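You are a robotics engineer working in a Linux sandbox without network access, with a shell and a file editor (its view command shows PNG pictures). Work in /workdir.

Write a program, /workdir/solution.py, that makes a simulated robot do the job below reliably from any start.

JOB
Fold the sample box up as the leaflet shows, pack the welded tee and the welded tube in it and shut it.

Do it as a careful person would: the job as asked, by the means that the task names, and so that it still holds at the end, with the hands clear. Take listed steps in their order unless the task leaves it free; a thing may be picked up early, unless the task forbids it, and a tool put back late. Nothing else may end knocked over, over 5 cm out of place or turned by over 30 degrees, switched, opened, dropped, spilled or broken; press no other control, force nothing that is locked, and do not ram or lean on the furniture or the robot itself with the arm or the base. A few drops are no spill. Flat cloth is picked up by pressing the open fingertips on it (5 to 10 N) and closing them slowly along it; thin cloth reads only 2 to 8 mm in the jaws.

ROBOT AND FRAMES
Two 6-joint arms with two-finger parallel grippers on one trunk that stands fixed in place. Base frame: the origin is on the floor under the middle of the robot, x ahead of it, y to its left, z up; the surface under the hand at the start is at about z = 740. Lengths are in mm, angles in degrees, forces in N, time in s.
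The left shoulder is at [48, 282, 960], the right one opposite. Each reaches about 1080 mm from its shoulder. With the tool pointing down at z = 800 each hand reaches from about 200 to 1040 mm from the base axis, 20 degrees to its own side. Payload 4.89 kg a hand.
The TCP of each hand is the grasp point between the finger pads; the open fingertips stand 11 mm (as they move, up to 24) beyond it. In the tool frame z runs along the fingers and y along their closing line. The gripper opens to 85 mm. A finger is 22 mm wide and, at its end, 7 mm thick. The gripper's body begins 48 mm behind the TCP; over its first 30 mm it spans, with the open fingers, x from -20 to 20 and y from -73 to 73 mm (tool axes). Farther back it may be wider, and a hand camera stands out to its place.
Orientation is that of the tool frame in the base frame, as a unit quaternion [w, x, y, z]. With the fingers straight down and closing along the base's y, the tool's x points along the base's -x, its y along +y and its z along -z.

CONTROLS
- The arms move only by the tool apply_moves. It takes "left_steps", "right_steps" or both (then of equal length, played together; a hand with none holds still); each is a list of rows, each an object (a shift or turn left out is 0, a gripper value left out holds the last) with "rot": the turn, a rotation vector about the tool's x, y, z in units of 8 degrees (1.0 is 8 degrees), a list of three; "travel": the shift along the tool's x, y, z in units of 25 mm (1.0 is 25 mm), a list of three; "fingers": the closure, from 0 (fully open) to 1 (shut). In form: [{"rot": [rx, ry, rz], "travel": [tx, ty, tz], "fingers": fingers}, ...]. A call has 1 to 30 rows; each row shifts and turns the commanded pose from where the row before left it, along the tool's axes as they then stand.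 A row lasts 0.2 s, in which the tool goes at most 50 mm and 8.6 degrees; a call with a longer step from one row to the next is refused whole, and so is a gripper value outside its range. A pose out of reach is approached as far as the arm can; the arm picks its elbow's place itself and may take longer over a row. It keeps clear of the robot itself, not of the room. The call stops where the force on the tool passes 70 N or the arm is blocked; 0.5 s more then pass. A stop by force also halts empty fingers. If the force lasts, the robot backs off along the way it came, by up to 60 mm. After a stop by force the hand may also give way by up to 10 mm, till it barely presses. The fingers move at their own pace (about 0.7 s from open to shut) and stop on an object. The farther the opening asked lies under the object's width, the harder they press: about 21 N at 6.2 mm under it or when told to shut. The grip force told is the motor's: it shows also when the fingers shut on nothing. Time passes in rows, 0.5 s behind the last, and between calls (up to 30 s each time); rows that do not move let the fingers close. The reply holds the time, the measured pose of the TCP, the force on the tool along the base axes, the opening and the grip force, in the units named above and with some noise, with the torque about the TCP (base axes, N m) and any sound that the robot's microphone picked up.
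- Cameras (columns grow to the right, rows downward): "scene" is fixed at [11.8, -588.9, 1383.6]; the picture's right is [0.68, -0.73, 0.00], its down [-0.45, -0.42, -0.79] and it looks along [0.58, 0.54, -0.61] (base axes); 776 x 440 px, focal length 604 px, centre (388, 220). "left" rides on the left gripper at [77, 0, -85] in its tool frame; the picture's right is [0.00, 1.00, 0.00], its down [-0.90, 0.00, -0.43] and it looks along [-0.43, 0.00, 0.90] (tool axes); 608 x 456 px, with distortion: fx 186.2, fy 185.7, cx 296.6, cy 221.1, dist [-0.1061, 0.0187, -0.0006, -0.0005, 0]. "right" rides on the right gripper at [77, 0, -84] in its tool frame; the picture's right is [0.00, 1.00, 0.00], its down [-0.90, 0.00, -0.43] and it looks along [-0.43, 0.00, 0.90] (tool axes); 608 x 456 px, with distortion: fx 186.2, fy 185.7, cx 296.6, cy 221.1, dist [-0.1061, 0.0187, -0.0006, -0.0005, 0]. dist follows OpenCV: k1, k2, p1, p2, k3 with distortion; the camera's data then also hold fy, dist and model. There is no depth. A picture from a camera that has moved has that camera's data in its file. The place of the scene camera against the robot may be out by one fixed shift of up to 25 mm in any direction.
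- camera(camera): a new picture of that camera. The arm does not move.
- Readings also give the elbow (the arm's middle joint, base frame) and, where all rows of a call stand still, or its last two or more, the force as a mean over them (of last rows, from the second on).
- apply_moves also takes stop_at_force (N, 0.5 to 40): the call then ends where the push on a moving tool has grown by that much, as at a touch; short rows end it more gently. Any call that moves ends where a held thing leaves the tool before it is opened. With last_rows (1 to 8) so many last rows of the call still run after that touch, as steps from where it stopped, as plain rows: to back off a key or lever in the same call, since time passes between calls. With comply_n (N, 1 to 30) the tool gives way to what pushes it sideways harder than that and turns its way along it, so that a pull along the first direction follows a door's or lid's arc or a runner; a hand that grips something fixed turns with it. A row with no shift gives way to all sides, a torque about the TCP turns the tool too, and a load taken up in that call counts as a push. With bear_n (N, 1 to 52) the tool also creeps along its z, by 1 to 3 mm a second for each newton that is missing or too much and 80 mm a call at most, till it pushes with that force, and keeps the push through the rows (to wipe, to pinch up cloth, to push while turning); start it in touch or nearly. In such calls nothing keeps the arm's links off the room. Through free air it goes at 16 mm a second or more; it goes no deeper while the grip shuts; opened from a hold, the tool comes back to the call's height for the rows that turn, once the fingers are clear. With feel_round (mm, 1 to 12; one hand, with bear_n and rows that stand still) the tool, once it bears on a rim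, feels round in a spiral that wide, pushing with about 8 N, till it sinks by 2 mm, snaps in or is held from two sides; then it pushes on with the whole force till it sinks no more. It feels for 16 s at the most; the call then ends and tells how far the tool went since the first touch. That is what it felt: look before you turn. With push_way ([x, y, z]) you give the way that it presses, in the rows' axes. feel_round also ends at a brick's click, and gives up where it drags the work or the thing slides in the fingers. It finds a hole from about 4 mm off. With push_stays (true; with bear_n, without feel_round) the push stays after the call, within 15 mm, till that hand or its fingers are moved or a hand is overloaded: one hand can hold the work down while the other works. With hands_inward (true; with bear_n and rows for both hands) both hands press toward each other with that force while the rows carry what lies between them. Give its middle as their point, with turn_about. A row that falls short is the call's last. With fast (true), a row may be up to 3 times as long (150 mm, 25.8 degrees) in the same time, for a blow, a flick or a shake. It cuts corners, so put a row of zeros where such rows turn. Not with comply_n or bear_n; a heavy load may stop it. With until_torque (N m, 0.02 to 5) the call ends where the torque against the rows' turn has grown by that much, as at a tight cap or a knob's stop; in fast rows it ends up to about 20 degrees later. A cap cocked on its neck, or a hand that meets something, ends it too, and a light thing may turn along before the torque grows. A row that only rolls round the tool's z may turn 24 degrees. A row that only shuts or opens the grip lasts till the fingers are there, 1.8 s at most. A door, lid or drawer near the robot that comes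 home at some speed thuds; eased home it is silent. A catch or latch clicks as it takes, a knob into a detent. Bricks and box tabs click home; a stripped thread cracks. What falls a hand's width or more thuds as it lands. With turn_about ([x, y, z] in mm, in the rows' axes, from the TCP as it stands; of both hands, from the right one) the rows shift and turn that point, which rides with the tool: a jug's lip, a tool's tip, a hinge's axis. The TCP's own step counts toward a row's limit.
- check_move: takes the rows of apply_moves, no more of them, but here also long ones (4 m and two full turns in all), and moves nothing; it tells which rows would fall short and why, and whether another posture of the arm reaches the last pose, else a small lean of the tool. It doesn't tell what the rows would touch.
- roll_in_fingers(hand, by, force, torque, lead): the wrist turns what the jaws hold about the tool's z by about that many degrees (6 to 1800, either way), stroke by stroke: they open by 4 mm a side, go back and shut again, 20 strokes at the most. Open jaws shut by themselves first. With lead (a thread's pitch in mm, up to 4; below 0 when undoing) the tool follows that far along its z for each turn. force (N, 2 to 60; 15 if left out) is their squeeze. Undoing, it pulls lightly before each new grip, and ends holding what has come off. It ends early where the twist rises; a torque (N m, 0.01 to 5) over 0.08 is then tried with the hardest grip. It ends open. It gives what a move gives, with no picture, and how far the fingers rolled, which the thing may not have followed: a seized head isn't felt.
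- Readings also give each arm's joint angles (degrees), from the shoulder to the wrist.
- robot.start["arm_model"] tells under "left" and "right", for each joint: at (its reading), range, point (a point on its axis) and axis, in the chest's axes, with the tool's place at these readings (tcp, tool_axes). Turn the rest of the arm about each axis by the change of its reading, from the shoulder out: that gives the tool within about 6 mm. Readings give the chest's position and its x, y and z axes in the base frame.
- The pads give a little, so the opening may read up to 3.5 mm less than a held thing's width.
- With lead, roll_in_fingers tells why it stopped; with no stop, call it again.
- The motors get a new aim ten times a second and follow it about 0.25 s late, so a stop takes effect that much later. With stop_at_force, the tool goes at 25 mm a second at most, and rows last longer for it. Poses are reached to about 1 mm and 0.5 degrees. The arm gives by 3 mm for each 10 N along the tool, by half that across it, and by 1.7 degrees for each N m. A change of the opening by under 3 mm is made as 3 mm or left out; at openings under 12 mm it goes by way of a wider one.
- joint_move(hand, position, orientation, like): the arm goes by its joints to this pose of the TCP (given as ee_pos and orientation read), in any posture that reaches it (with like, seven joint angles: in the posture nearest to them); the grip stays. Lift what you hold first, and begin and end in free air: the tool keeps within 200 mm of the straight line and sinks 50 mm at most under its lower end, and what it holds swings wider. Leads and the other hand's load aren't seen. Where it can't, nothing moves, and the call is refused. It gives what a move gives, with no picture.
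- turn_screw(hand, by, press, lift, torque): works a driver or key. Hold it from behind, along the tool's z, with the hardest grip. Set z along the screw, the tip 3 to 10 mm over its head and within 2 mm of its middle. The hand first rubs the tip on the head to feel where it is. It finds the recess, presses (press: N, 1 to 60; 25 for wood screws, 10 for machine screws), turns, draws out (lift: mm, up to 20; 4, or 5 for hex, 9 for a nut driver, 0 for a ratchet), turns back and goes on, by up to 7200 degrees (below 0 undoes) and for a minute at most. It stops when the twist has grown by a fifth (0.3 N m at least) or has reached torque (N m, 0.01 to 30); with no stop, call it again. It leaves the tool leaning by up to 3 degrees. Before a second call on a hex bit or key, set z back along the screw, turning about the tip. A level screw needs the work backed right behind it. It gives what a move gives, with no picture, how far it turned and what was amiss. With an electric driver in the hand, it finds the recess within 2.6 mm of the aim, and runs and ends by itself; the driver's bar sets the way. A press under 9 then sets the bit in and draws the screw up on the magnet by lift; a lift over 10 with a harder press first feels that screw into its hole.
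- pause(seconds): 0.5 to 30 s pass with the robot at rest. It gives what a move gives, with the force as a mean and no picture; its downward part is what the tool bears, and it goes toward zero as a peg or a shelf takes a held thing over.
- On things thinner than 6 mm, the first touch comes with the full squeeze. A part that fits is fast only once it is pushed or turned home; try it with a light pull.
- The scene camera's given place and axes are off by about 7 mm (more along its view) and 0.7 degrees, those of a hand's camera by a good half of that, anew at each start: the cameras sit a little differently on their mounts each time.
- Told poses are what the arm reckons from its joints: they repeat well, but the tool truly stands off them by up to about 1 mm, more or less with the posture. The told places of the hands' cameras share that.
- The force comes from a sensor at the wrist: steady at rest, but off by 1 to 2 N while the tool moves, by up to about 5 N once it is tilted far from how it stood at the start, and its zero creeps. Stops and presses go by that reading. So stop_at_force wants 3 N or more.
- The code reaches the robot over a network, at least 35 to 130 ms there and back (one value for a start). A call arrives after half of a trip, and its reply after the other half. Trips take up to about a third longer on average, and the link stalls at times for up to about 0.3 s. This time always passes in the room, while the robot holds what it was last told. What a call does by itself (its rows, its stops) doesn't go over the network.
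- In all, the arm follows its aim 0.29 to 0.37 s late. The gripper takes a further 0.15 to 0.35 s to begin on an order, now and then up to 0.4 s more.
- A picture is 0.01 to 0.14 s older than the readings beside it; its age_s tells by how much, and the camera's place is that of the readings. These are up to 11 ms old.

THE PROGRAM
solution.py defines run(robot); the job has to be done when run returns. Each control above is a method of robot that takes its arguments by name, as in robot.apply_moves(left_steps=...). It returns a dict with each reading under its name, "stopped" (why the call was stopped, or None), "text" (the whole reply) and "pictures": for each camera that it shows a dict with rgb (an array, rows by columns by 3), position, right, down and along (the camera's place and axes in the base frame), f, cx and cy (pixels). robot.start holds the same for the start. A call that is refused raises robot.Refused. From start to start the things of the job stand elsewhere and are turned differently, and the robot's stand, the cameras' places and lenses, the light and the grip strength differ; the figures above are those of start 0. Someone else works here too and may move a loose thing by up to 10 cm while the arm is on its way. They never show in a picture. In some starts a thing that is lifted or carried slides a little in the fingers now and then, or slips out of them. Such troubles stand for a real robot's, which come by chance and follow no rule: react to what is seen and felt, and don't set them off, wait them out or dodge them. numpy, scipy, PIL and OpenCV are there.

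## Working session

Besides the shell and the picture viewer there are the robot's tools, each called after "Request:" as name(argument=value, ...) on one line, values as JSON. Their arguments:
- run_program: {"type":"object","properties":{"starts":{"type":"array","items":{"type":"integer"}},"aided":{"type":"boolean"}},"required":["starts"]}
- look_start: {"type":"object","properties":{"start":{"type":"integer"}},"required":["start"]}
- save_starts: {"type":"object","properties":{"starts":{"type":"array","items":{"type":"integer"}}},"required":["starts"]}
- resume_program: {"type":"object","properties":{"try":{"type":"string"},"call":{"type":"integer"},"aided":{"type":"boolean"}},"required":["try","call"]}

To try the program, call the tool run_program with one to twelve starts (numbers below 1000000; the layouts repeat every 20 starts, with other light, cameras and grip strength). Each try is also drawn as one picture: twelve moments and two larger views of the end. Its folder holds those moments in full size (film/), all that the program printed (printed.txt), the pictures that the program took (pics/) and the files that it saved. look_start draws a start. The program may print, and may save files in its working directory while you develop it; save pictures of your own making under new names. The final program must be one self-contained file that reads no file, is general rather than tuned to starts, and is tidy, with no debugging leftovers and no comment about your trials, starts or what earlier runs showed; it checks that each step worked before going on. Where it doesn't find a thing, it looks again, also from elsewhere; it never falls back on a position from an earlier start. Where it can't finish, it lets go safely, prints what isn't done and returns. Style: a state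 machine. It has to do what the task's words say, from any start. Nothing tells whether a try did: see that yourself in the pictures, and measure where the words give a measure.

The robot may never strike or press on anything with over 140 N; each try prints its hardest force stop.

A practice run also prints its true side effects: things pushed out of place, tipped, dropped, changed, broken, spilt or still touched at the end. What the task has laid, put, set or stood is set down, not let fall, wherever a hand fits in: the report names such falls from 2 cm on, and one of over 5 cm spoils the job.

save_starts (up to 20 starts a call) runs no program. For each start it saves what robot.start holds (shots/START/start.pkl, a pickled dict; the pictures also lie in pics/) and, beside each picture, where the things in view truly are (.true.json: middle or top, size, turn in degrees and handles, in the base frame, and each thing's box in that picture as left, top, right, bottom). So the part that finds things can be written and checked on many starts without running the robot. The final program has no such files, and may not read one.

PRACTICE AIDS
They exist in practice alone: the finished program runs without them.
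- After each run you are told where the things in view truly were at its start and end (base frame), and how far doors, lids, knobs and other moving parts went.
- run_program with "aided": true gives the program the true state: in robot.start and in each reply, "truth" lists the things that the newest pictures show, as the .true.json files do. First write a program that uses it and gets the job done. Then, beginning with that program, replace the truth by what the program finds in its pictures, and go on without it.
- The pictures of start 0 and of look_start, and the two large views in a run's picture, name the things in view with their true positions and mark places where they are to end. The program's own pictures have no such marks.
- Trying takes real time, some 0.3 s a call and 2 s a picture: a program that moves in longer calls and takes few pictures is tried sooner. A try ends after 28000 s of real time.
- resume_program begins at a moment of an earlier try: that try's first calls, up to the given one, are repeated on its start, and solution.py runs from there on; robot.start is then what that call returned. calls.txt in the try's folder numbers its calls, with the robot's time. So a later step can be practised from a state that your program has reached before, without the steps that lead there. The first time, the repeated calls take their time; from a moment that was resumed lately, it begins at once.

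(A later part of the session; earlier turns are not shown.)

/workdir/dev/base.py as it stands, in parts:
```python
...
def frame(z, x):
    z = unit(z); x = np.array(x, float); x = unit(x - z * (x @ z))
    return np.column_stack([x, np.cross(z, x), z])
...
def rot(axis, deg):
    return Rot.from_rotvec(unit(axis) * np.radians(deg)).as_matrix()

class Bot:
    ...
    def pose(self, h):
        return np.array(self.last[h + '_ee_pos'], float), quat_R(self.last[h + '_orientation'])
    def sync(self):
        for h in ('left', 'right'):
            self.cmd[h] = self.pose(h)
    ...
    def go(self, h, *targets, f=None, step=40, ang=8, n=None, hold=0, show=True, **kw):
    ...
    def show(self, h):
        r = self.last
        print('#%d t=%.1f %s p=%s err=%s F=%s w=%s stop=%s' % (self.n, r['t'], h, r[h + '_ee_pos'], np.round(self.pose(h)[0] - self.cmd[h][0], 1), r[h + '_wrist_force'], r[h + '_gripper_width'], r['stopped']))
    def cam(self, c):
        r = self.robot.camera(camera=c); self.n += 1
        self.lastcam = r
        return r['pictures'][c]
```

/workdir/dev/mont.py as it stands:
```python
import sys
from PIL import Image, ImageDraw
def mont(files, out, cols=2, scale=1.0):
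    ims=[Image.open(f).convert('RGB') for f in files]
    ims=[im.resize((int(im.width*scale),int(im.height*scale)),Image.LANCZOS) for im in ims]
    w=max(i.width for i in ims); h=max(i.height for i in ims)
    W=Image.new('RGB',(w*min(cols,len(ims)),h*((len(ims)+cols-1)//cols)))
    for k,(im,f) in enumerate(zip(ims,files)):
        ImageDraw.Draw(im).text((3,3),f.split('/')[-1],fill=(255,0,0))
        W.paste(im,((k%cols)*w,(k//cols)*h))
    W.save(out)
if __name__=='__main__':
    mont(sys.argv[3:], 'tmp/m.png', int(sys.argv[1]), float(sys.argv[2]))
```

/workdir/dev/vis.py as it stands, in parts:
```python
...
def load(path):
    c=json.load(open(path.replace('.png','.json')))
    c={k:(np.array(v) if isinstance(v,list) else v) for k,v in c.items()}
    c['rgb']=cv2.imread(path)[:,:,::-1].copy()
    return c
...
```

View /workdir/tmp/m.png

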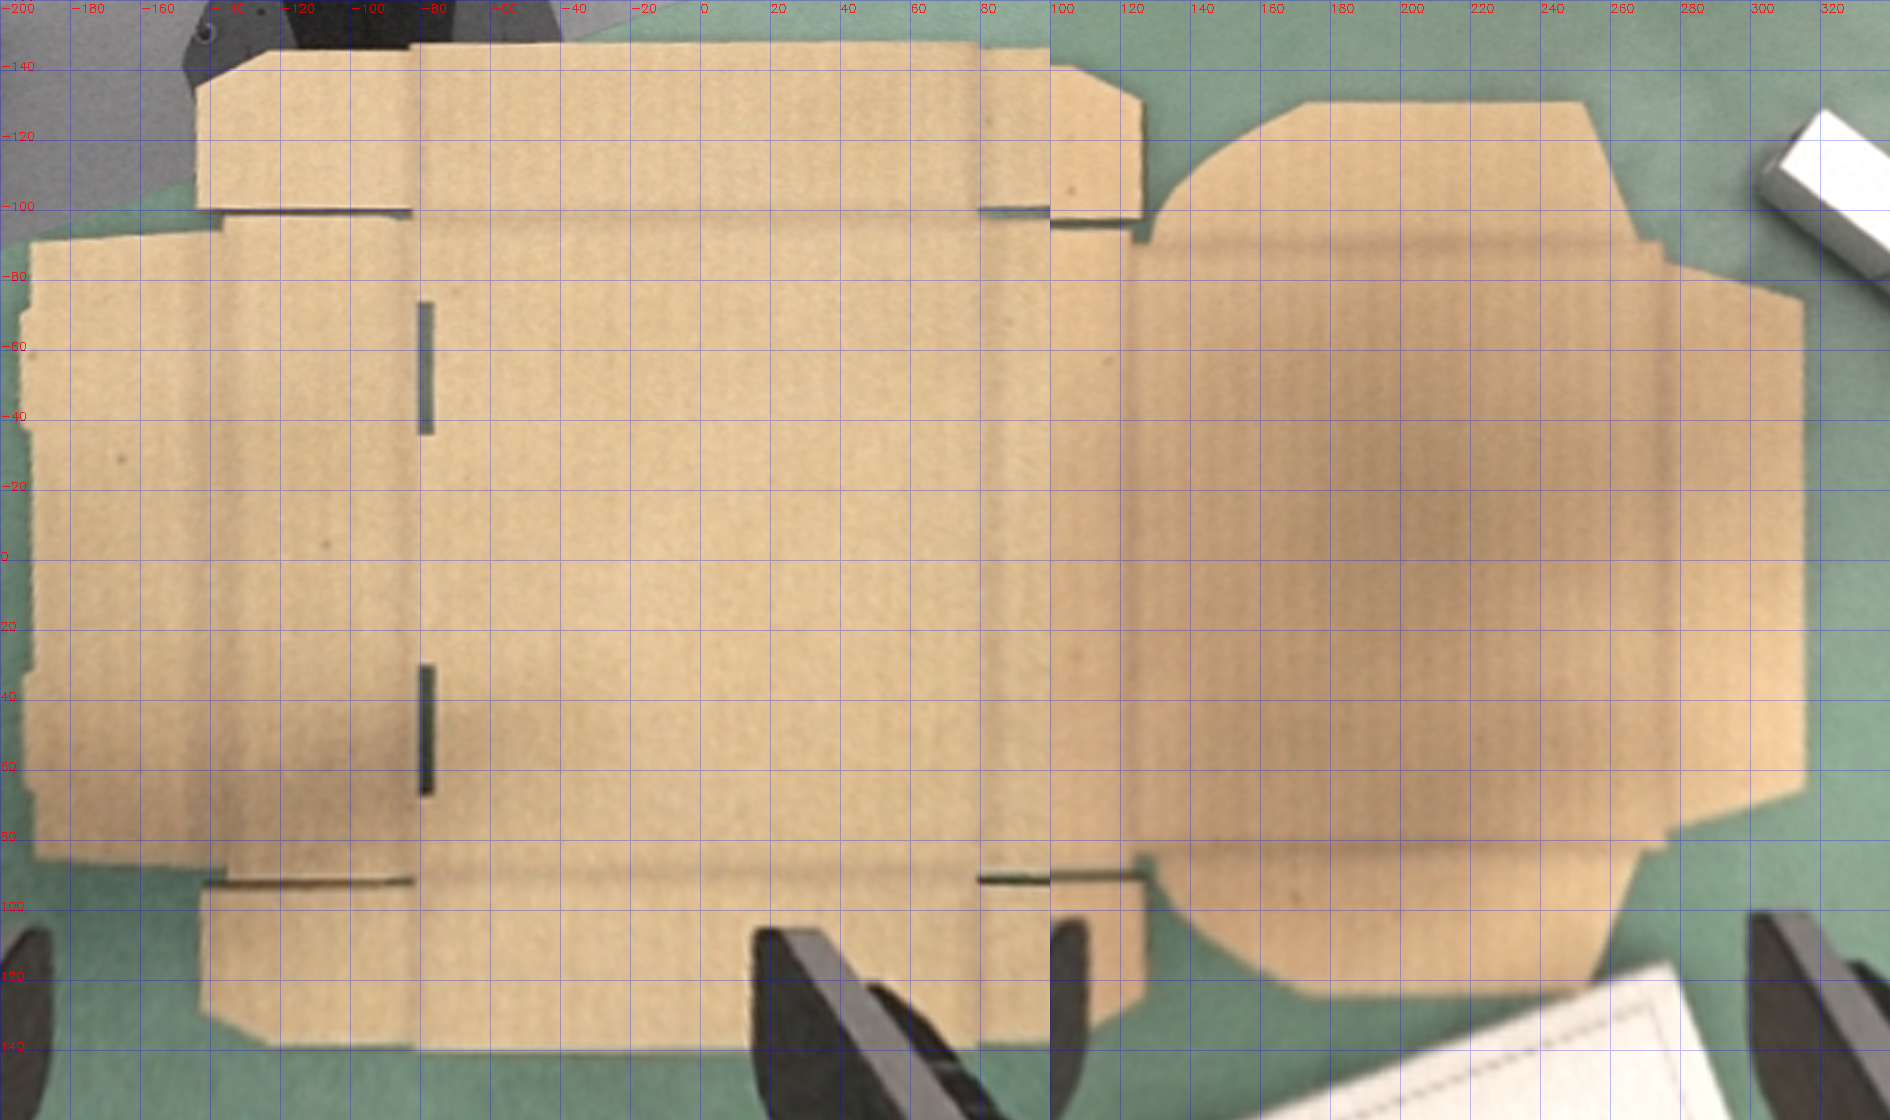

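```bash
cd /workdir; python3 -c "
import json,numpy as np,collections
acc=collections.defaultdict(list)
for s in range(20):
    T={}
    for c in ['scene','left','right']:
        for t in json.load(open(f'shots/{s}/pics/000_{c}.true.json'))['things']: T[t['name']]=t
    C=np.array(T['sample box']['centre'])[:2]
    if 'sample box lid flap' not in T or 'sample box inner wall' not in T: print(s,'skip'); continue
    d=np.array(T['sample box lid flap']['centre'])-np.array(T['sample box inner wall']['centre'])
    a=np.arctan2(d[1],d[0])-np.pi/2
    R=np.array([[np.cos(a),np.sin(a)],[-np.sin(a),np.cos(a)]])
    for n,t in T.items():
        if not n.startswith('sample'): continue
        for k in ['centre','pivot','top']:
            if k in t: acc[n,k].append(R@(np.array(t[k])[:2]-C))
        if 'handles' in t: acc[n,'handle'].append(R@(np.array(t['handles'][0])[:2]-C))
for k in sorted(acc): print(k,len(acc[k]),np.round(np.mean(acc[k],0),1),np.round(np.std(acc[k],0),1))
"
cat >> dev/base.py <<'EOF'

LOG = open('log.txt', 'w')
def log(*a):
    print(*a, file=LOG); LOG.flush()
def _show(self, h):
    r = self.last
    log('#%d t=%.1f %s p=%s err=%s F=%s T=%s w=%s stop=%s %s' % (self.n, r['t'], h[0], r[h + '_ee_pos'], np.round(self.pose(h)[0] - self.cmd[h][0], 1), r[h + '_wrist_force'], r[h + '_wrist_torque'], r[h + '_gripper_width'], r['stopped'], [l for l in r['text'].split('\n') if not l.startswith(('left', 'right', 't:', 'chest'))]))
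Bot.show = _show
def tshow(r, tag=''):
    T = {t['name'].replace('sample box ', ''): t for t in r.get('truth', [])}
    s = ' '.join('%s=%.0f' % (''.join(w[0] for w in n.split()) if len(n.split()) > 2 else n.replace(' ', '_'), t['now']) for n, t in sorted(T.items()) if 'now' in t and abs(t['now']) > 0.4)
    bx = T.get('sample box')
    log('   TRUE', tag, (bx['centre'], bx['yaw'], bx['tilt']) if bx else None, s)
    return T
EOF
cat > dev/e2.py <<'EOF'
def run(robot):
    b = Bot(robot)
    T = tshow(robot.start)
    Rb = rot([0,0,1], T['sample box']['yaw'])
    C = np.array(T['sample box']['centre'], float); C[2] = 740
    W = lambda x, y, z: C + Rb @ [x, y, z]
    # holder
    RL = Rb @ rot([1,0,0], -25) @ frame([0,0,-1],[0,1,0])
    zl = RL[:, 2]
    b.go('left', (W(-20, 50, 100) - 24 * zl, RL), f=1)
    b.go('left', (W(-20, 50, 15) - 24 * zl, RL))
    b.go('left', (W(-20, 50, -5) - 24 * zl, RL), step=2, stop_at_force=4)
    r = robot.pause(seconds=0.5); b.last = r; b.n += 1; b.sync(); b.show('left'); tshow(r)
    p, R = b.cmd['left']
    b.go('left', (p + [0, 0, -4], R), hold=2)
    b.go('left', (p + [0, 0, -4], R), hold=2)
    r = robot.pause(seconds=2); b.last = r; b.n += 1; b.show('left')
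    RR = Rb @ frame([0,0,-1],[0,-1,0])
    b.go('right', (W(160, -30, 124), RR), f=1)
    b.show('left')
    b.go('right', (W(160, -30, 34), RR))
    b.go('right', (W(160, -30, 15), RR), step=1, stop_at_force=3)
    r = robot.pause(seconds=0.5); b.last = r; b.n += 1; b.cmd['right'] = b.pose('right'); b.show('right'); 
    p, R = b.cmd['right']
    for k in range(4):
        b.go('right', (p + [0, 0, 0.5 * (k + 1)], R), hold=2)
    b.show('left')
    b.cam('scene'); tshow(b.lastcam)
    b.cam('left'); tshow(b.lastcam)
    b.cam('right'); tshow(b.lastcam)
    log(b.last['text'])
EOF
cat dev/base.py dev/e2.py > solution.py
```

```text
('sample box', 'centre') 20 [0. 0.] [0. 0.]
('sample box back wall', 'centre') 15 [1.000e-01 1.064e+02] [0.4 0.4]
('sample box back wall', 'pivot') 15 [-0.1 81.7] [0.4 0.3]
('sample box front wall', 'centre') 19 [ 1.000e-01 -1.062e+02] [0.4 0.4]
('sample box front wall', 'pivot') 19 [  0.1 -81.4] [0.5 0.4]
('sample box inner wall', 'centre') 20 [   0.  -161.5] [0.3 0.4]
('sample box inner wall', 'handle') 20 [-1.000e-01 -1.776e+02] [0.5 0.4]
('sample box inner wall', 'pivot') 20 [ 1.000e-01 -1.374e+02] [0.4 0.3]
('sample box inside', 'top') 20 [0.1 1.8] [0.5 0.4]
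('sample box left back ear', 'centre') 7 [-115.8  105.8] [0.4 0.2]
('sample box left back ear', 'handle') 7 [-106.  127.] [0.3 0.2]
('sample box left back ear', 'pivot') 7 [-116.8   78.4] [0.2 0.3]
('sample box left front ear', 'centre') 14 [-116.1 -107.3] [0.4 0.5]
('sample box left front ear', 'handle') 14 [-106.1 -130.1] [0.4 0.5]
('sample box left front ear', 'pivot') 14 [-116.7  -78.2] [0.4 0.5]
('sample box left lid wing', 'centre') 11 [-105.7  210.6] [0.2 0.4]
('sample box left lid wing', 'handle') 11 [-119.7  221.8] [0.2 0.4]
('sample box left lid wing', 'pivot') 11 [-86.7 207.7] [0.3 0.3]
('sample box left side', 'centre') 3 [-1.163e+02  1.000e-01] [0.4 0.6]
('sample box left side', 'pivot') 3 [-91.5  -0.1] [0.3 0.6]
('sample box lid', 'centre') 19 [1.000e-01 2.073e+02] [0.4 0.4]
('sample box lid', 'pivot') 19 [1.000e-01 1.307e+02] [0.4 0.4]
('sample box lid flap', 'centre') 20 [  0.  303.8] [0.3 0.4]
('sample box lid flap', 'handle') 20 [1.000e-01 3.167e+02] [0.4 0.4]
('sample box lid flap', 'pivot') 20 [1.000e-01 2.838e+02] [0.4 0.4]
('sample box right back ear', 'centre') 15 [116.1 105.8] [0.5 0.5]
('sample box right back ear', 'handle') 15 [111.8 126.8] [0.4 0.4]
('sample box right back ear', 'pivot') 15 [116.8  78.3] [0.4 0.4]
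('sample box right front ear', 'centre') 20 [ 116.  -107.4] [0.4 0.3]
('sample box right front ear', 'handle') 20 [ 111.8 -130.3] [0.5 0.3]
('sample box right front ear', 'pivot') 20 [116.7 -78.2] [0.4 0.5]
('sample box right lid wing', 'centre') 19 [105.9 210.5] [0.5 0.4]
('sample box right lid wing', 'handle') 19 [120.1 221.8] [0.3 0.3]
('sample box right lid wing', 'pivot') 19 [ 87.1 207.4] [0.4 0.4]
('sample box right side', 'centre') 17 [ 1.161e+02 -1.000e-01] [0.4 0.3]
('sample box right side', 'pivot') 17 [91.5  0. ] [0.3 0.3]
('sample box wall top', 'centre') 20 [   0.  -134.1] [0.5 0.3]
('sample box wall top', 'pivot') 20 [ 1.000e-01 -1.305e+02] [0.4 0.4]
```

Request:
run_program(starts=[1], aided=true)

```text
start 1: the program ran to its end; ended at 28 s after 18 calls; force stops 0; side effects: lab box is still touched; picture: runs/003_start1/film.png
truly, at the start (base frame, mm): sample box middle [491.0, 70.0, 741.0], turned 0.0 degrees; welded tee middle [471.0, -298.0, 750.0], turned 55.0 degrees; sample box inside top [491.0, 72.0, 743.0], turned 0.0 degrees; welded tube middle [393.0, 436.0, 750.0], turned -96.0 degrees; sample box lid flap middle [489.0, 374.0, 741.0], turned to 0.0 degrees (shut 90.0, open 0.0); sample box inner wall middle [492.0, -91.0, 741.0], turned to 0.0 degrees (shut 90.0, open 0.0); sample box wall top middle [492.0, -64.0, 741.0], turned to -0.0 degrees (shut 90.0, open 0.0); sample box right front ear middle [608.0, -36.0, 741.0], turned to -0.0 degrees (shut 90.0, open 0.0); sample box front wall middle [492.0, -36.0, 741.0], turned to -0.0 degrees (shut 90.0, open 0.0); sample box right lid wing middle [596.0, 281.0, 741.0], turned to 0.0 degrees (shut 90.0, open 0.0); sample box lid middle [490.0, 278.0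, 741.0], turned to 0.0 degrees (shut 90.0, open 0.0); leaflet middle [762.0, 90.0, 873.0], turned -91.0 degrees; sample box right side middle [607.0, 71.0, 741.0], turned to 0.0 degrees (shut 90.0, open 0.0); sample box left front ear middle [376.0, -38.0, 741.0], turned to -0.0 degrees (shut 90.0, open 0.0); sample box left lid wing middle [384.0, 280.0, 741.0], turned to 0.0 degrees (shut 90.0, open 0.0); sample box right back ear middle [606.0, 177.0, 741.0], turned to 0.0 degrees (shut 90.0, open 0.0)
truly, at the end (base frame, mm): sample box middle [491.0, 70.0, 741.0], turned 0.0 degrees; welded tee middle [471.0, -298.0, 750.0], turned 55.0 degrees; sample box inside top [491.0, 72.0, 743.0], turned 0.0 degrees; welded tube middle [393.0, 436.0, 750.0], turned -96.0 degrees; sample box back wall middle [490.0, 177.0, 742.0], turned to 0.0 degrees (shut 90.0, open 0.0); sample box right side middle [607.0, 71.0, 742.0], turned to 0.0 degrees (shut 90.0, open 0.0); sample box right front ear middle [608.0, -36.0, 742.0], turned to -0.0 degrees (shut 90.0, open 0.0); sample box left back ear middle [374.0, 175.0, 742.0], turned to 0.0 degrees (shut 90.0, open 0.0); sample box left side middle [375.0, 70.0, 742.0], turned to 0.0 degrees (shut 90.0, open 0.0); leaflet middle [762.0, 90.0, 873.0], turned -91.0 degrees; sample box right back ear middle [606.0, 177.0, 742.0], turned to 0.0 degrees (shut 90.0, open 0.0); sample box lid middle [490.0, 278.0, 742.0], turned to -0.0 degrees (shut 90.0, open 0.0); sample box front wall middle [492.0, -36.0, 741.0], turned to -0.0 degrees (shut 90.0, open 0.0); sample box left lid wing middle [384.0, 280.0, 742.0], turned to 0.0 degrees (shut 90.0, open 0.0); sample box wall top middle [492.0, -64.0, 742.0], turned to -0.0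 degrees (shut 90.0, open 0.0); sample box left front ear middle [376.0, -38.0, 742.0], turned to -0.0 degrees (shut 90.0, open 0.0)
truly, parts that move: sample box lid flap turns from 90 (shut) to 0 (open) degrees: 0 at the start, 0 to 0 on the way, 0 at the end; sample box inner wall turns from 90 (shut) to 0 (open) degrees: 0 at the start, 0 to 0 on the way, 0 at the end; sample box wall top turns from 90 (shut) to 0 (open) degrees: -0 at the start, -0 to -0 on the way, -0 at the end; sample box right front ear turns from 90 (shut) to 0 (open) degrees: -0 at the start, -0 to -0 on the way, -0 at the end; sample box front wall turns from 90 (shut) to 0 (open) degrees: -0 at the start, -0 to -0 on the way, -0 at the end; sample box right lid wing turns from 90 (shut) to 0 (open) degrees: 0 at the start, 0 to 0 on the way, -0 at the end; sample box lid turns from 90 (shut) to 0 (open) degrees: 0 at the start, 0 to 0 on the way, -0 at the end; sample box right side turns from 90 (shut) to 0 (open) degrees: 0 at the start, 0 to 0 on the way, 0 at the end
```

```bash
cd /workdir; cut -c1-330 runs/003_start1/log.txt | head -24; python3 dev/mont.py 2 1.2 $(ls runs/003_start1/pics/*.png | tail -3)
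```

```text
   TRUE  ([491.0, 70.0, 741.0], 0.0, 0) 
#1 t=3.2 l p=[470.7, 130.2, 861.1] err=[-0.3  0.1 -0.7] F=[-0.4, -0.2, 0.3] T=[0.01, -0.03, 0.06] w=0.0 stop=None []
#2 t=4.6 l p=[471.5, 129.9, 776.4] err=[ 0.5 -0.2 -0.4] F=[0.2, -0.7, 0.5] T=[0.1, 0.05, 0.02] w=0.0 stop=None []
#3 t=6.5 l p=[471.2, 130.1, 769.5] err=[0. 0. 0.] F=[0.2, -0.5, 0.8] T=[0.01, -0.02, 0.04] w=0.0 stop=stopped in row 6 (left hand): the force on the tool changed by as much as was asked; the commanded pose now lies on the row's line, as far along as the tool got ["stopped in row 6 (left hand): the force on the tool changed by as
#4 t=7.6 l p=[471.2, 130.1, 769.5] err=[0. 0. 0.] F=[0.0, -0.1, 0.9] T=[0.02, -0.01, 0.05] w=0.0 stop=None []
   TRUE  ([491.0, 70.0, 741.0], 0.0, 0) 
#5 t=8.9 l p=[471.2, 130.2, 769.1] err=[0.  0.1 3.6] F=[-2.3, -0.3, 10.6] T=[0.04, 0.05, 0.05] w=0.0 stop=None []
#6 t=10.3 l p=[471.2, 130.2, 769.1] err=[0.  0.1 3.6] F=[-2.4, 0.0, 10.5] T=[-0.02, 0.06, 0.05] w=0.0 stop=None []
#7 t=12.9 l p=[471.2, 130.2, 769.1] err=[0.  0.1 3.6] F=[-2.2, -0.2, 10.7] T=[0.03, 0.06, 0.04] w=0.0 stop=None []
#8 t=16.1 r p=[651.1, 40.1, 864.1] err=[0.1 0.1 0.1] F=[0.3, -0.2, 0.4] T=[0.01, 0.04, 0.01] w=0.0 stop=None []
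#8 t=16.1 l p=[471.2, 130.2, 769.1] err=[0.  0.1 3.6] F=[-2.2, -0.5, 10.9] T=[0.03, 0.06, 0.04] w=0.0 stop=None []
#9 t=17.5 r p=[650.1, 40.0, 774.8] err=[-0.9  0.   0.8] F=[0.4, -0.3, 0.3] T=[0.05, 0.08, 0.03] w=0.0 stop=None []
#10 t=20.4 r p=[650.4, 40.2, 765.8] err=[0. 0. 0.] F=[-0.5, -0.5, 0.4] T=[0.06, -0.02, 0.01] w=0.0 stop=stopped in row 12 (right hand): the force on the tool changed by as much as was asked; the commanded pose now lies on the row's line, as far along as the tool got ["stopped in row 12 (right hand): the force on the tool changed
#11 t=21.5 r p=[650.5, 40.2, 766.0] err=[0. 0. 0.] F=[-0.4, -0.2, 0.3] T=[0.01, -0.01, 0.02] w=0.0 stop=None []
#12 t=23.0 r p=[650.5, 40.2, 766.0] err=[ 0.   0.  -0.5] F=[-0.6, -0.2, 0.4] T=[0.02, -0.04, 0.02] w=0.0 stop=None []
#13 t=24.4 r p=[650.5, 40.2, 767.0] err=[0. 0. 0.] F=[0.2, -0.7, -0.1] T=[0.1, 0.02, 0.03] w=0.0 stop=None []
#14 t=25.7 r p=[650.5, 40.2, 767.0] err=[ 0.   0.  -0.5] F=[0.2, -0.5, 0.2] T=[0.07, 0.03, 0.03] w=0.0 stop=None []
#15 t=27.1 r p=[650.7, 40.3, 768.1] err=[0.2 0.1 0.1] F=[0.3, -0.4, 0.0] T=[0.06, 0.03, 0.02] w=0.0 stop=None []
#15 t=27.1 l p=[471.3, 130.2, 769.5] err=[0.1 0.1 4. ] F=[0.0, -0.7, 1.4] T=[0.03, 0.01, 0.04] w=0.0 stop=None []
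   TRUE  ([491.0, 70.0, 741.0], 0.0, 0) 
   TRUE  ([491.0, 70.0, 741.0], 0.0, 0) 
   TRUE  ([491.0, 70.0, 741.0], 0.0, 0) 
t: 27.1
left_ee_pos: [471.3, 130.2, 769.5]
```

View /workdir/tmp/m.png

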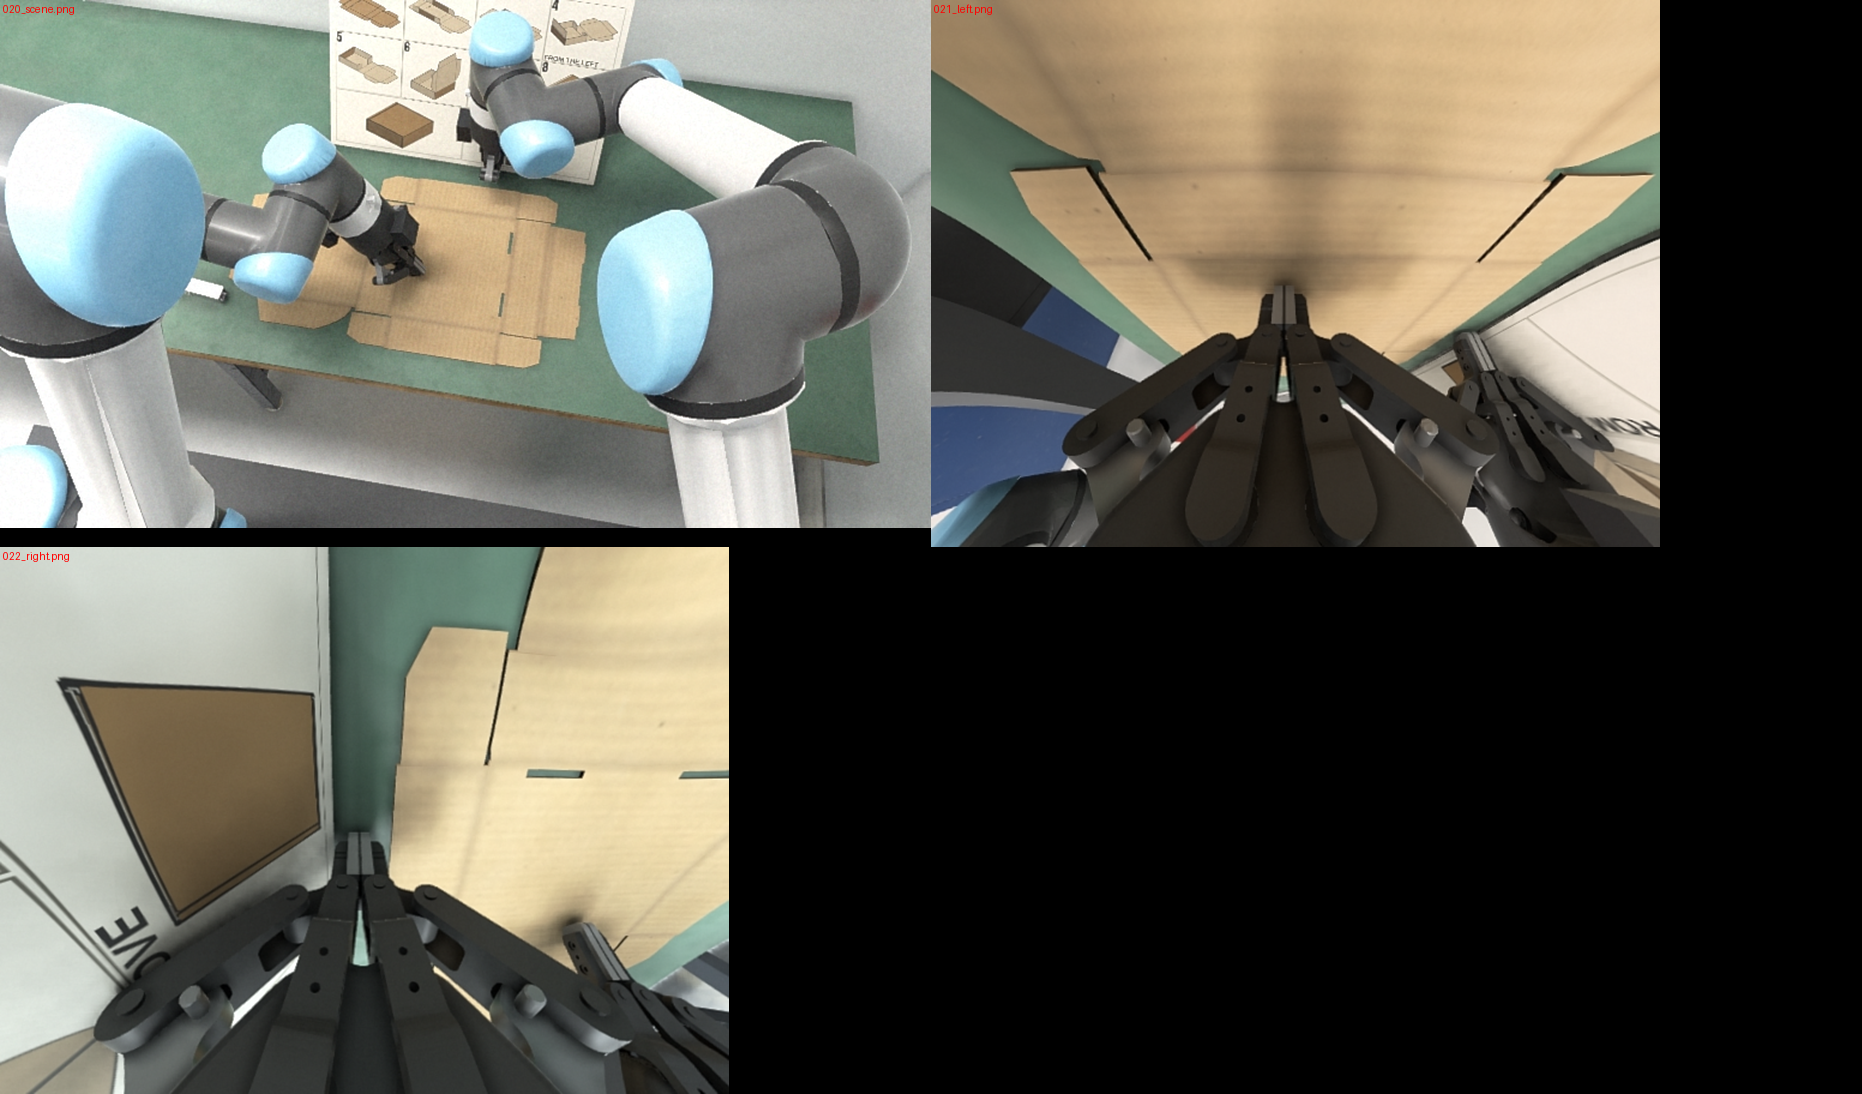

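```bash
cd /workdir; cat >> dev/base.py <<'EOF'
def _show(self, h):
    r = self.last
    o = 'left' if h == 'right' else 'right'
    extra = [l[:110] for l in r['text'].split('\n') if not l.startswith(('left', 'right', 't:', 'chest'))]
    log('#%d t=%.1f %s p=%s e=%s F=%s w=%s | oF=%s %s' % (self.n, r['t'], h[0], r[h + '_ee_pos'], np.round(self.pose(h)[0] - self.cmd[h][0], 1), r[h + '_wrist_force'], r[h + '_gripper_width'], r[o + '_wrist_force'], extra or ''))
Bot.show = _show
TIP = 25.8
EOF
cat > dev/e3.py <<'EOF'
def run(robot):
    b = Bot(robot)
    T = tshow(robot.start)
    Rb = rot([0,0,1], T['sample box']['yaw'])
    C = np.array(T['sample box']['centre'], float); C[2] = 740
    W = lambda x, y, z: C + Rb @ [x, y, z]
    RL = Rb @ rot([1,0,0], -25) @ frame([0,0,-1],[0,1,0])
    zl = RL[:, 2]
    b.go('left', (W(-20, 60, 100) - TIP * zl, RL), (W(-20, 60, 12) - TIP * zl, RL), f=1)
    b.go('left', (b.cmd['left'][0], RL), hold=3, bear_n=25, push_stays=True, push_way=[float(v) for v in RL.T @ [0, 0, -1]])
    RR = Rb @ frame([0,0,-1],[0,-1,0])
    P = lambda x, z: (W(x, -30, z + TIP), RR)
    b.go('right', P(155, 100), P(155, 10), f=1)
    b.go('right', P(155, 0.5), step=3)
    b.go('right', P(140, 0.5), step=1, stop_at_force=3)
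    x0 = (Rb.T @ (b.pose('right')[0] - C))[0]
    log('edge', x0 - 7)
    r = x0 - 7 - 91.5 - 1.0
    for a in [0, 3, 6, 10, 15, 20, 30, 40, 50]:
        b.go('right', P(98.5 + r * np.cos(np.radians(a)), 0.5 + r * np.sin(np.radians(a))), step=2, hold=2)
        tshow(b.last, a)
    b.cam('right'); tshow(b.lastcam)
    for x in [115, 105, 100]:
        b.go('right', P(x, 35), step=4, hold=2); tshow(b.last, x)
    b.go('right', P(150, 35), step=10); tshow(b.last, 'back')
    b.cam('right'); tshow(b.lastcam)
    b.cam('scene'); tshow(b.lastcam)
EOF
cat dev/base.py dev/e3.py > solution.py
```

```text
(no output)
```

Request:
run_program(starts=[1], aided=true)

```text
start 1: the program ran to its end; ended at 37 s after 21 calls; force stops 0; side effects: lab box is still touched; picture: runs/004_start1/film.png
truly, at the start (base frame, mm): sample box middle [491.0, 70.0, 741.0], turned 0.0 degrees; welded tee middle [471.0, -298.0, 750.0], turned 55.0 degrees; sample box inside top [491.0, 72.0, 743.0], turned 0.0 degrees; welded tube middle [393.0, 436.0, 750.0], turned -96.0 degrees; sample box lid flap middle [489.0, 374.0, 741.0], turned to 0.0 degrees (shut 90.0, open 0.0); sample box inner wall middle [492.0, -91.0, 741.0], turned to 0.0 degrees (shut 90.0, open 0.0); sample box wall top middle [492.0, -64.0, 741.0], turned to -0.0 degrees (shut 90.0, open 0.0); sample box right front ear middle [608.0, -36.0, 741.0], turned to -0.0 degrees (shut 90.0, open 0.0); sample box front wall middle [492.0, -36.0, 741.0], turned to -0.0 degrees (shut 90.0, open 0.0); sample box right lid wing middle [596.0, 281.0, 741.0], turned to 0.0 degrees (shut 90.0, open 0.0); sample box lid middle [490.0, 278.0, 741.0], turned to 0.0 degrees (shut 90.0, open 0.0);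 leaflet middle [762.0, 90.0, 873.0], turned -91.0 degrees; sample box right side middle [607.0, 71.0, 741.0], turned to 0.0 degrees (shut 90.0, open 0.0); sample box left front ear middle [376.0, -38.0, 741.0], turned to -0.0 degrees (shut 90.0, open 0.0); sample box left lid wing middle [384.0, 280.0, 741.0], turned to 0.0 degrees (shut 90.0, open 0.0); sample box right back ear middle [606.0, 177.0, 741.0], turned to 0.0 degrees (shut 90.0, open 0.0)
truly, at the end (base frame, mm): sample box middle [491.0, 70.0, 741.0], turned 0.0 degrees; welded tee middle [471.0, -298.0, 750.0], turned 55.0 degrees; sample box inside top [491.0, 72.0, 743.0], turned 0.0 degrees; welded tube middle [393.0, 436.0, 750.0], turned -96.0 degrees; sample box back wall middle [491.0, 177.0, 741.0], turned to 0.1 degrees (shut 90.0, open 0.0); sample box right side middle [608.0, 71.0, 742.0], turned to 0.1 degrees (shut 90.0, open 0.0); sample box right front ear middle [608.0, -37.0, 742.0], turned to -0.0 degrees (shut 90.0, open 0.0); sample box left back ear middle [375.0, 175.0, 742.0], turned to 0.1 degrees (shut 90.0, open 0.0); sample box left side middle [375.0, 70.0, 742.0], turned to 0.1 degrees (shut 90.0, open 0.0); leaflet middle [762.0, 90.0, 873.0], turned -91.0 degrees; sample box lid middle [490.0, 278.0, 742.0], turned to -0.1 degrees (shut 90.0, open 0.0); sample box right back ear middle [607.0, 177.0, 742.0], turned to 0.1 degrees (shut 90.0, open 0.0); sample box left lid wing middle [385.0, 280.0, 742.0], turned to 0.0 degrees (shut 90.0, open 0.0); sample box front wall middle [492.0, -36.0, 742.0], turned to 0.0 degrees (shut 90.0, open 0.0); sample box right lid wing middle [596.0, 281.0, 742.0], turned to -0.0 degrees (shut 90.0, open 0.0); sample box wall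 top middle [492.0, -64.0, 742.0], turned to -0.0 degrees (shut 90.0, open 0.0)
truly, parts that move: sample box lid flap turns from 90 (shut) to 0 (open) degrees: 0 at the start, 0 to 0 on the way, 0 at the end; sample box inner wall turns from 90 (shut) to 0 (open) degrees: 0 at the start, 0 to 0 on the way, -0 at the end; sample box wall top turns from 90 (shut) to 0 (open) degrees: -0 at the start, -0 to -0 on the way, -0 at the end; sample box right front ear turns from 90 (shut) to 0 (open) degrees: -0 at the start, -0 to -0 on the way, -0 at the end; sample box front wall turns from 90 (shut) to 0 (open) degrees: -0 at the start, -0 to -0 on the way, 0 at the end; sample box right lid wing turns from 90 (shut) to 0 (open) degrees: 0 at the start, 0 to 0 on the way, -0 at the end; sample box lid turns from 90 (shut) to 0 (open) degrees: 0 at the start, -0.1 to 0 on the way, -0.1 at the end; sample box right side turns from 90 (shut) to 0 (open) degrees: 0 at the start, 0 to 0.1 on the way, 0.1 at the end
```

```bash
cd /workdir; cat > dev/l.sh <<'EOF'
#!/bin/bash
# show the last run's log; montage its last N pictures
d=$(ls -d /workdir/runs/* | tail -1)
cut -c1-${W:-260} $d/log.txt | tail -${T:-70}
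[ -n "$1" ] && python3 /workdir/dev/mont.py ${2:-3} ${3:-1} $(ls $d/pics/*.png | grep -v /000_ | tail -$1)
echo $d
EOF
chmod +x dev/l.sh; dev/l.sh 3
```

```text
   TRUE  ([491.0, 70.0, 741.0], 0.0, 0) 
#1 t=4.0 l p=[470.9, 141.6, 774.7] e=[-0.1  0.7 -0.7] F=[-0.3, -0.4, 0.3] w=0.0 | oF=[0.2, 0.3, -0.2] 
#2 t=5.5 l p=[471.1, 141.5, 768.5] e=[0. 0. 0.] F=[-5.3, -0.5, 25.8] w=0.0 | oF=[0.3, 0.0, -0.3] 
#3 t=9.4 r p=[645.1, 39.7, 775.7] e=[-0.9 -0.3 -0.1] F=[0.4, -0.1, 0.0] w=0.0 | oF=[-4.4, -0.5, 25.3] 
#4 t=10.9 r p=[645.6, 39.8, 766.2] e=[-0.4 -0.2 -0.1] F=[0.3, 0.0, 0.8] w=0.0 | oF=[-5.1, -0.5, 26.4] 
#5 t=14.7 r p=[630.8, 39.7, 766.8] e=[0. 0. 0.] F=[1.8, -0.1, 2.3] w=0.0 | oF=[-4.8, -0.6, 25.7] 
edge 132.79999999999995
#6 t=16.1 r p=[629.5, 39.7, 766.9] e=[-0.3 -0.3  0.6] F=[1.5, -1.1, 2.8] w=0.0 | oF=[-4.6, -0.4, 25.9] 
   TRUE 0 ([491.0, 70.0, 741.0], 0.0, 0) 
#7 t=17.6 r p=[629.0, 40.2, 768.3] e=[-0.7  0.2 -0.1] F=[0.3, 0.2, -0.4] w=0.0 | oF=[-4.5, -0.4, 25.7] 
   TRUE 3 ([491.0, 70.0, 741.0], 0.0, 0) 
#8 t=19.2 r p=[629.1, 39.9, 770.0] e=[-0.5 -0.1 -0.5] F=[0.4, 0.0, -0.6] w=0.0 | oF=[-4.8, -0.6, 26.0] 
   TRUE 6 ([491.0, 70.0, 741.0], 0.0, 0) 
#9 t=20.8 r p=[628.7, 40.1, 772.7] e=[-0.5  0.1 -0.6] F=[0.4, -0.1, -0.3] w=0.0 | oF=[-4.4, -0.3, 26.0] 
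   TRUE 10 ([491.0, 70.0, 741.0], 0.0, 0) 
#10 t=22.3 r p=[628.0, 39.5, 776.6] e=[-0.4 -0.5 -0.1] F=[0.4, -0.1, -0.3] w=0.0 | oF=[-4.7, -0.5, 25.9] 
   TRUE 15 ([491.0, 70.0, 741.0], 0.0, 0) 
#11 t=23.9 r p=[626.5, 39.3, 779.7] e=[-0.9 -0.7 -0.4] F=[0.6, 0.0, -0.3] w=0.0 | oF=[-4.5, -0.4, 26.0] 
   TRUE 20 ([491.0, 70.0, 741.0], 0.0, 0) 
#12 t=25.9 r p=[624.1, 40.1, 786.4] e=[-0.3  0.1 -0. ] F=[0.4, -0.1, -0.1] w=0.0 | oF=[-4.4, -0.4, 25.7] 
   TRUE 30 ([491.0, 70.0, 741.0], 0.0, 0) 
#13 t=27.8 r p=[620.5, 39.9, 791.8] e=[ 0.1 -0.1 -0.4] F=[0.6, 0.0, -0.7] w=0.0 | oF=[-4.6, -0.6, 25.8] 
   TRUE 40 ([491.0, 70.0, 741.0], 0.0, 0) 
#14 t=29.8 r p=[615.4, 39.8, 796.4] e=[-0.  -0.2 -0.8] F=[0.9, 0.1, -0.4] w=0.0 | oF=[-4.3, -0.5, 25.8] 
   TRUE 50 ([491.0, 70.0, 741.0], 0.0, 0) 
   TRUE  ([491.0, 70.0, 741.0], 0.0, 0) 
#16 t=31.8 r p=[605.9, 39.9, 800.2] e=[-0.1 -0.1 -0.6] F=[0.7, -0.4, -0.3] w=0.0 | oF=[-4.1, -0.5, 25.9] 
   TRUE 115 ([491.0, 70.0, 741.0], 0.0, 0) 
#17 t=33.6 r p=[596.1, 40.4, 799.8] e=[ 0.1  0.4 -1. ] F=[0.7, -0.2, 0.0] w=0.0 | oF=[-4.1, -0.6, 25.9] 
   TRUE 105 ([491.0, 70.0, 741.0], 0.0, 0) 
#18 t=35.2 r p=[591.0, 40.4, 800.4] e=[ 0.   0.4 -0.4] F=[0.8, -0.1, 0.0] w=0.0 | oF=[-4.1, -0.5, 25.8] 
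   TRUE 100 ([491.0, 70.0, 741.0], 0.0, 0) 
#19 t=37.0 r p=[641.2, 39.5, 799.9] e=[ 0.2 -0.5 -0.9] F=[-0.2, 0.2, -0.1] w=0.0 | oF=[-4.1, -0.2, 26.0] 
   TRUE back ([491.0, 70.0, 741.0], 0.0, 0) 
   TRUE  ([491.0, 70.0, 741.0], 0.0, 0) 
   TRUE  ([491.0, 70.0, 741.0], 0.0, 0) 
/workdir/runs/004_start1
```

```bash
cd /workdir; echo "TIP = 24.0" >> dev/base.py; sed -i 's/P(155, 0.5), step=3/P(155, -0.3), step=3, hold=2/; s/P(140, 0.5), step=1/P(140, -0.3), step=1/; s/0.5 + r \* np.sin/-0.3 + r * np.sin/; s/P(x, 35)/P(x, 25)/; s/P(150, 35)/P(150, 25)/' dev/e3.py; cat dev/base.py dev/e3.py > solution.py
```

```text
(no output)
```

Request:
run_program(starts=[1], aided=true)

```text
start 1: the program ran to its end; ended at 38 s after 21 calls; force stops 0; side effects: lab box is still touched; picture: runs/005_start1/film.png
truly, at the start (base frame, mm): sample box middle [491.0, 70.0, 741.0], turned 0.0 degrees; welded tee middle [471.0, -298.0, 750.0], turned 55.0 degrees; sample box inside top [491.0, 72.0, 743.0], turned 0.0 degrees; welded tube middle [393.0, 436.0, 750.0], turned -96.0 degrees; sample box lid flap middle [489.0, 374.0, 741.0], turned to 0.0 degrees (shut 90.0, open 0.0); sample box inner wall middle [492.0, -91.0, 741.0], turned to 0.0 degrees (shut 90.0, open 0.0); sample box wall top middle [492.0, -64.0, 741.0], turned to -0.0 degrees (shut 90.0, open 0.0); sample box right front ear middle [608.0, -36.0, 741.0], turned to -0.0 degrees (shut 90.0, open 0.0); sample box front wall middle [492.0, -36.0, 741.0], turned to -0.0 degrees (shut 90.0, open 0.0); sample box right lid wing middle [596.0, 281.0, 741.0], turned to 0.0 degrees (shut 90.0, open 0.0); sample box lid middle [490.0, 278.0, 741.0], turned to 0.0 degrees (shut 90.0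, open 0.0); leaflet middle [762.0, 90.0, 873.0], turned -91.0 degrees; sample box right side middle [607.0, 71.0, 741.0], turned to 0.0 degrees (shut 90.0, open 0.0); sample box left front ear middle [376.0, -38.0, 741.0], turned to -0.0 degrees (shut 90.0, open 0.0); sample box left lid wing middle [384.0, 280.0, 741.0], turned to 0.0 degrees (shut 90.0, open 0.0); sample box right back ear middle [606.0, 177.0, 741.0], turned to 0.0 degrees (shut 90.0, open 0.0)
truly, at the end (base frame, mm): sample box middle [491.0, 70.0, 741.0], turned 0.0 degrees; welded tee middle [471.0, -298.0, 750.0], turned 55.0 degrees; sample box inside top [491.0, 72.0, 743.0], turned 0.0 degrees; welded tube middle [393.0, 436.0, 750.0], turned -96.0 degrees; sample box back wall middle [491.0, 177.0, 741.0], turned to 0.1 degrees (shut 90.0, open 0.0); sample box right side middle [607.0, 71.0, 742.0], turned to 0.4 degrees (shut 90.0, open 0.0); sample box right front ear middle [608.0, -37.0, 742.0], turned to -0.0 degrees (shut 90.0, open 0.0); sample box left back ear middle [375.0, 176.0, 742.0], turned to 0.1 degrees (shut 90.0, open 0.0); sample box left side middle [375.0, 70.0, 742.0], turned to 0.1 degrees (shut 90.0, open 0.0); leaflet middle [762.0, 90.0, 873.0], turned -91.0 degrees; sample box lid middle [490.0, 278.0, 742.0], turned to -0.1 degrees (shut 90.0, open 0.0); sample box right back ear middle [607.0, 177.0, 742.0], turned to 0.1 degrees (shut 90.0, open 0.0); sample box left lid wing middle [384.0, 280.0, 742.0], turned to 0.0 degrees (shut 90.0, open 0.0); sample box front wall middle [492.0, -36.0, 742.0], turned to 0.0 degrees (shut 90.0, open 0.0); sample box wall top middle [492.0, -64.0, 742.0], turned to -0.0 degrees (shut 90.0, open 0.0); sample box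 right lid wing middle [596.0, 281.0, 742.0], turned to -0.0 degrees (shut 90.0, open 0.0)
truly, parts that move: sample box lid flap turns from 90 (shut) to 0 (open) degrees: 0 at the start, 0 to 0 on the way, 0 at the end; sample box inner wall turns from 90 (shut) to 0 (open) degrees: 0 at the start, 0 to 0 on the way, -0 at the end; sample box wall top turns from 90 (shut) to 0 (open) degrees: -0 at the start, -0 to -0 on the way, -0 at the end; sample box right front ear turns from 90 (shut) to 0 (open) degrees: -0 at the start, -0 to -0 on the way, -0 at the end; sample box front wall turns from 90 (shut) to 0 (open) degrees: -0 at the start, -0 to -0 on the way, 0 at the end; sample box right lid wing turns from 90 (shut) to 0 (open) degrees: 0 at the start, 0 to 0 on the way, -0 at the end; sample box lid turns from 90 (shut) to 0 (open) degrees: 0 at the start, -0.1 to 0 on the way, -0.1 at the end; sample box right side turns from 90 (shut) to 0 (open) degrees: 0 at the start, 0 to 6.8 on the way, 0.4 at the end
```

```bash
cd /workdir; dev/l.sh 3
```

```text
   TRUE  ([491.0, 70.0, 741.0], 0.0, 0) 
#1 t=3.9 l p=[471.4, 139.8, 773.4] e=[ 0.4 -0.3 -0.4] F=[0.5, -0.3, 0.4] w=0.0 | oF=[-0.2, -0.3, -0.2] 
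#2 t=5.4 l p=[471.2, 140.2, 768.6] e=[0. 0. 0.] F=[-4.4, -0.5, 23.7] w=0.0 | oF=[0.1, -0.1, 0.2] 
#3 t=9.2 r p=[645.4, 39.8, 774.7] e=[-0.6 -0.2  0.7] F=[0.3, -0.4, 0.3] w=0.0 | oF=[-4.0, -0.8, 24.0] 
#4 t=11.2 r p=[645.3, 39.8, 764.2] e=[-0.7 -0.2  0.5] F=[0.1, 0.1, 0.5] w=0.0 | oF=[-4.1, -0.6, 23.8] 
#5 t=14.0 r p=[637.2, 39.3, 764.7] e=[0. 0. 0.] F=[2.3, 0.4, 0.0] w=0.0 | oF=[-4.0, -0.5, 23.7] ['stopped in row 11 (right hand): the force on the tool changed by as much as was asked; the commanded pose now ']
edge 139.20000000000005
#6 t=15.4 r p=[637.1, 40.1, 764.2] e=[0.9 0.1 0.5] F=[4.1, -1.2, 2.1] w=0.0 | oF=[-4.1, -0.4, 23.8] 
   TRUE 0 ([491.0, 70.0, 741.0], 0.0, 0) 
#7 t=16.9 r p=[637.0, 39.9, 765.2] e=[ 0.9 -0.1 -0.9] F=[4.7, -2.3, -0.7] w=0.0 | oF=[-4.2, -0.4, 23.4] 
   TRUE 3 ([491.0, 70.0, 741.0], 0.0, 0) right_side=2
#8 t=18.5 r p=[636.9, 40.1, 767.2] e=[ 1.   0.1 -1.4] F=[4.4, -2.3, -1.4] w=0.0 | oF=[-4.0, -0.3, 23.9] 
   TRUE 6 ([491.0, 70.0, 741.0], 0.0, 0) right_side=4
#9 t=20.1 r p=[636.5, 40.4, 770.4] e=[ 1.   0.4 -1.4] F=[4.4, -1.8, -2.1] w=0.0 | oF=[-4.2, -0.3, 23.5] 
   TRUE 10 ([491.0, 70.0, 741.0], 0.0, 0) right_side=7
#10 t=21.8 r p=[634.6, 40.6, 774.8] e=[-0.   0.6 -1. ] F=[0.3, -0.2, -0.5] w=0.0 | oF=[-4.1, -0.3, 23.7] 
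   TRUE 15 ([491.0, 70.0, 741.0], 0.0, 0) 
#11 t=23.6 r p=[634.0, 40.0, 779.3] e=[ 0.6  0.  -0.4] F=[0.6, -0.1, -0.6] w=0.0 | oF=[-3.6, -0.6, 23.7] 
   TRUE 20 ([491.0, 70.0, 741.0], 0.0, 0) 
#12 t=25.8 r p=[630.3, 40.2, 786.6] e=[ 0.4  0.2 -0.5] F=[0.2, -0.3, -0.2] w=0.0 | oF=[-3.7, -0.5, 23.6] 
   TRUE 30 ([491.0, 70.0, 741.0], 0.0, 0) 
#13 t=27.9 r p=[625.9, 40.3, 793.1] e=[ 0.6  0.3 -0.6] F=[0.6, -0.3, -0.4] w=0.0 | oF=[-3.6, -0.5, 23.3] 
   TRUE 40 ([491.0, 70.0, 741.0], 0.0, 0) 
#14 t=30.1 r p=[619.8, 40.4, 799.5] e=[0.3 0.4 0. ] F=[0.6, 0.2, -0.2] w=0.0 | oF=[-3.5, -0.3, 23.5] 
   TRUE 50 ([491.0, 70.0, 741.0], 0.0, 0) 
   TRUE  ([491.0, 70.0, 741.0], 0.0, 0) 
#16 t=32.4 r p=[606.4, 39.9, 788.6] e=[ 0.4 -0.1 -0.4] F=[1.0, -0.3, 0.1] w=0.0 | oF=[-3.7, -0.2, 23.6] 
   TRUE 115 ([491.0, 70.0, 741.0], 0.0, 0) 
#17 t=34.2 r p=[596.1, 40.2, 788.7] e=[ 0.1  0.2 -0.3] F=[0.5, 0.1, 0.0] w=0.0 | oF=[-3.2, -0.5, 23.6] 
   TRUE 105 ([491.0, 70.0, 741.0], 0.0, 0) 
#18 t=35.7 r p=[591.5, 40.4, 789.1] e=[0.5 0.4 0.1] F=[0.7, -0.1, 0.0] w=0.0 | oF=[-3.4, -0.4, 23.6] 
   TRUE 100 ([491.0, 70.0, 741.0], 0.0, 0) 
#19 t=37.5 r p=[640.8, 40.7, 788.6] e=[-0.2  0.7 -0.4] F=[0.2, -0.1, -0.1] w=0.0 | oF=[-3.6, -0.3, 23.8] 
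   TRUE back ([491.0, 70.0, 741.0], 0.0, 0) 
   TRUE  ([491.0, 70.0, 741.0], 0.0, 0) 
   TRUE  ([491.0, 70.0, 741.0], 0.0, 0) 
/workdir/runs/005_start1
```

```bash
cd /workdir; cat > dev/e3.py <<'EOF'
def run(robot):
    b = Bot(robot)
    Rb = np.eye(3)
    C = np.array([491, 70, 740.])
    W = lambda x, y, z: C + Rb @ [x, y, z]
    RR = Rb @ frame([0,0,-1],[0,-1,0])
    P = lambda x, z: (W(x, -30, z + TIP), RR)
    r = 48.0
    pw = [float(v) for v in RR.T @ [-1, 0, 0]]
    b.go('right', b.cmd['right'], hold=3, bear_n=10, push_way=pw, push_stays=True)
    for a in [5, 10, 15, 20, 30, 40]:
        b.go('right', P(98.5 + r * np.cos(np.radians(a)), -0.3 + r * np.sin(np.radians(a))), step=1, bear_n=10, push_way=pw, push_stays=True)
        T = tshow(b.last, a)
    b.cam('right'); tshow(b.lastcam)
    for x in [115, 105, 100]:
        b.go('right', P(x, 25), step=4, hold=2); tshow(b.last, x)
    b.go('right', P(150, 25), step=10); tshow(b.last, 'back')
    b.cam('right'); tshow(b.lastcam)
    b.cam('scene'); tshow(b.lastcam)
EOF
cat dev/base.py dev/e3.py > solution.py
```

```text
(no output)
```

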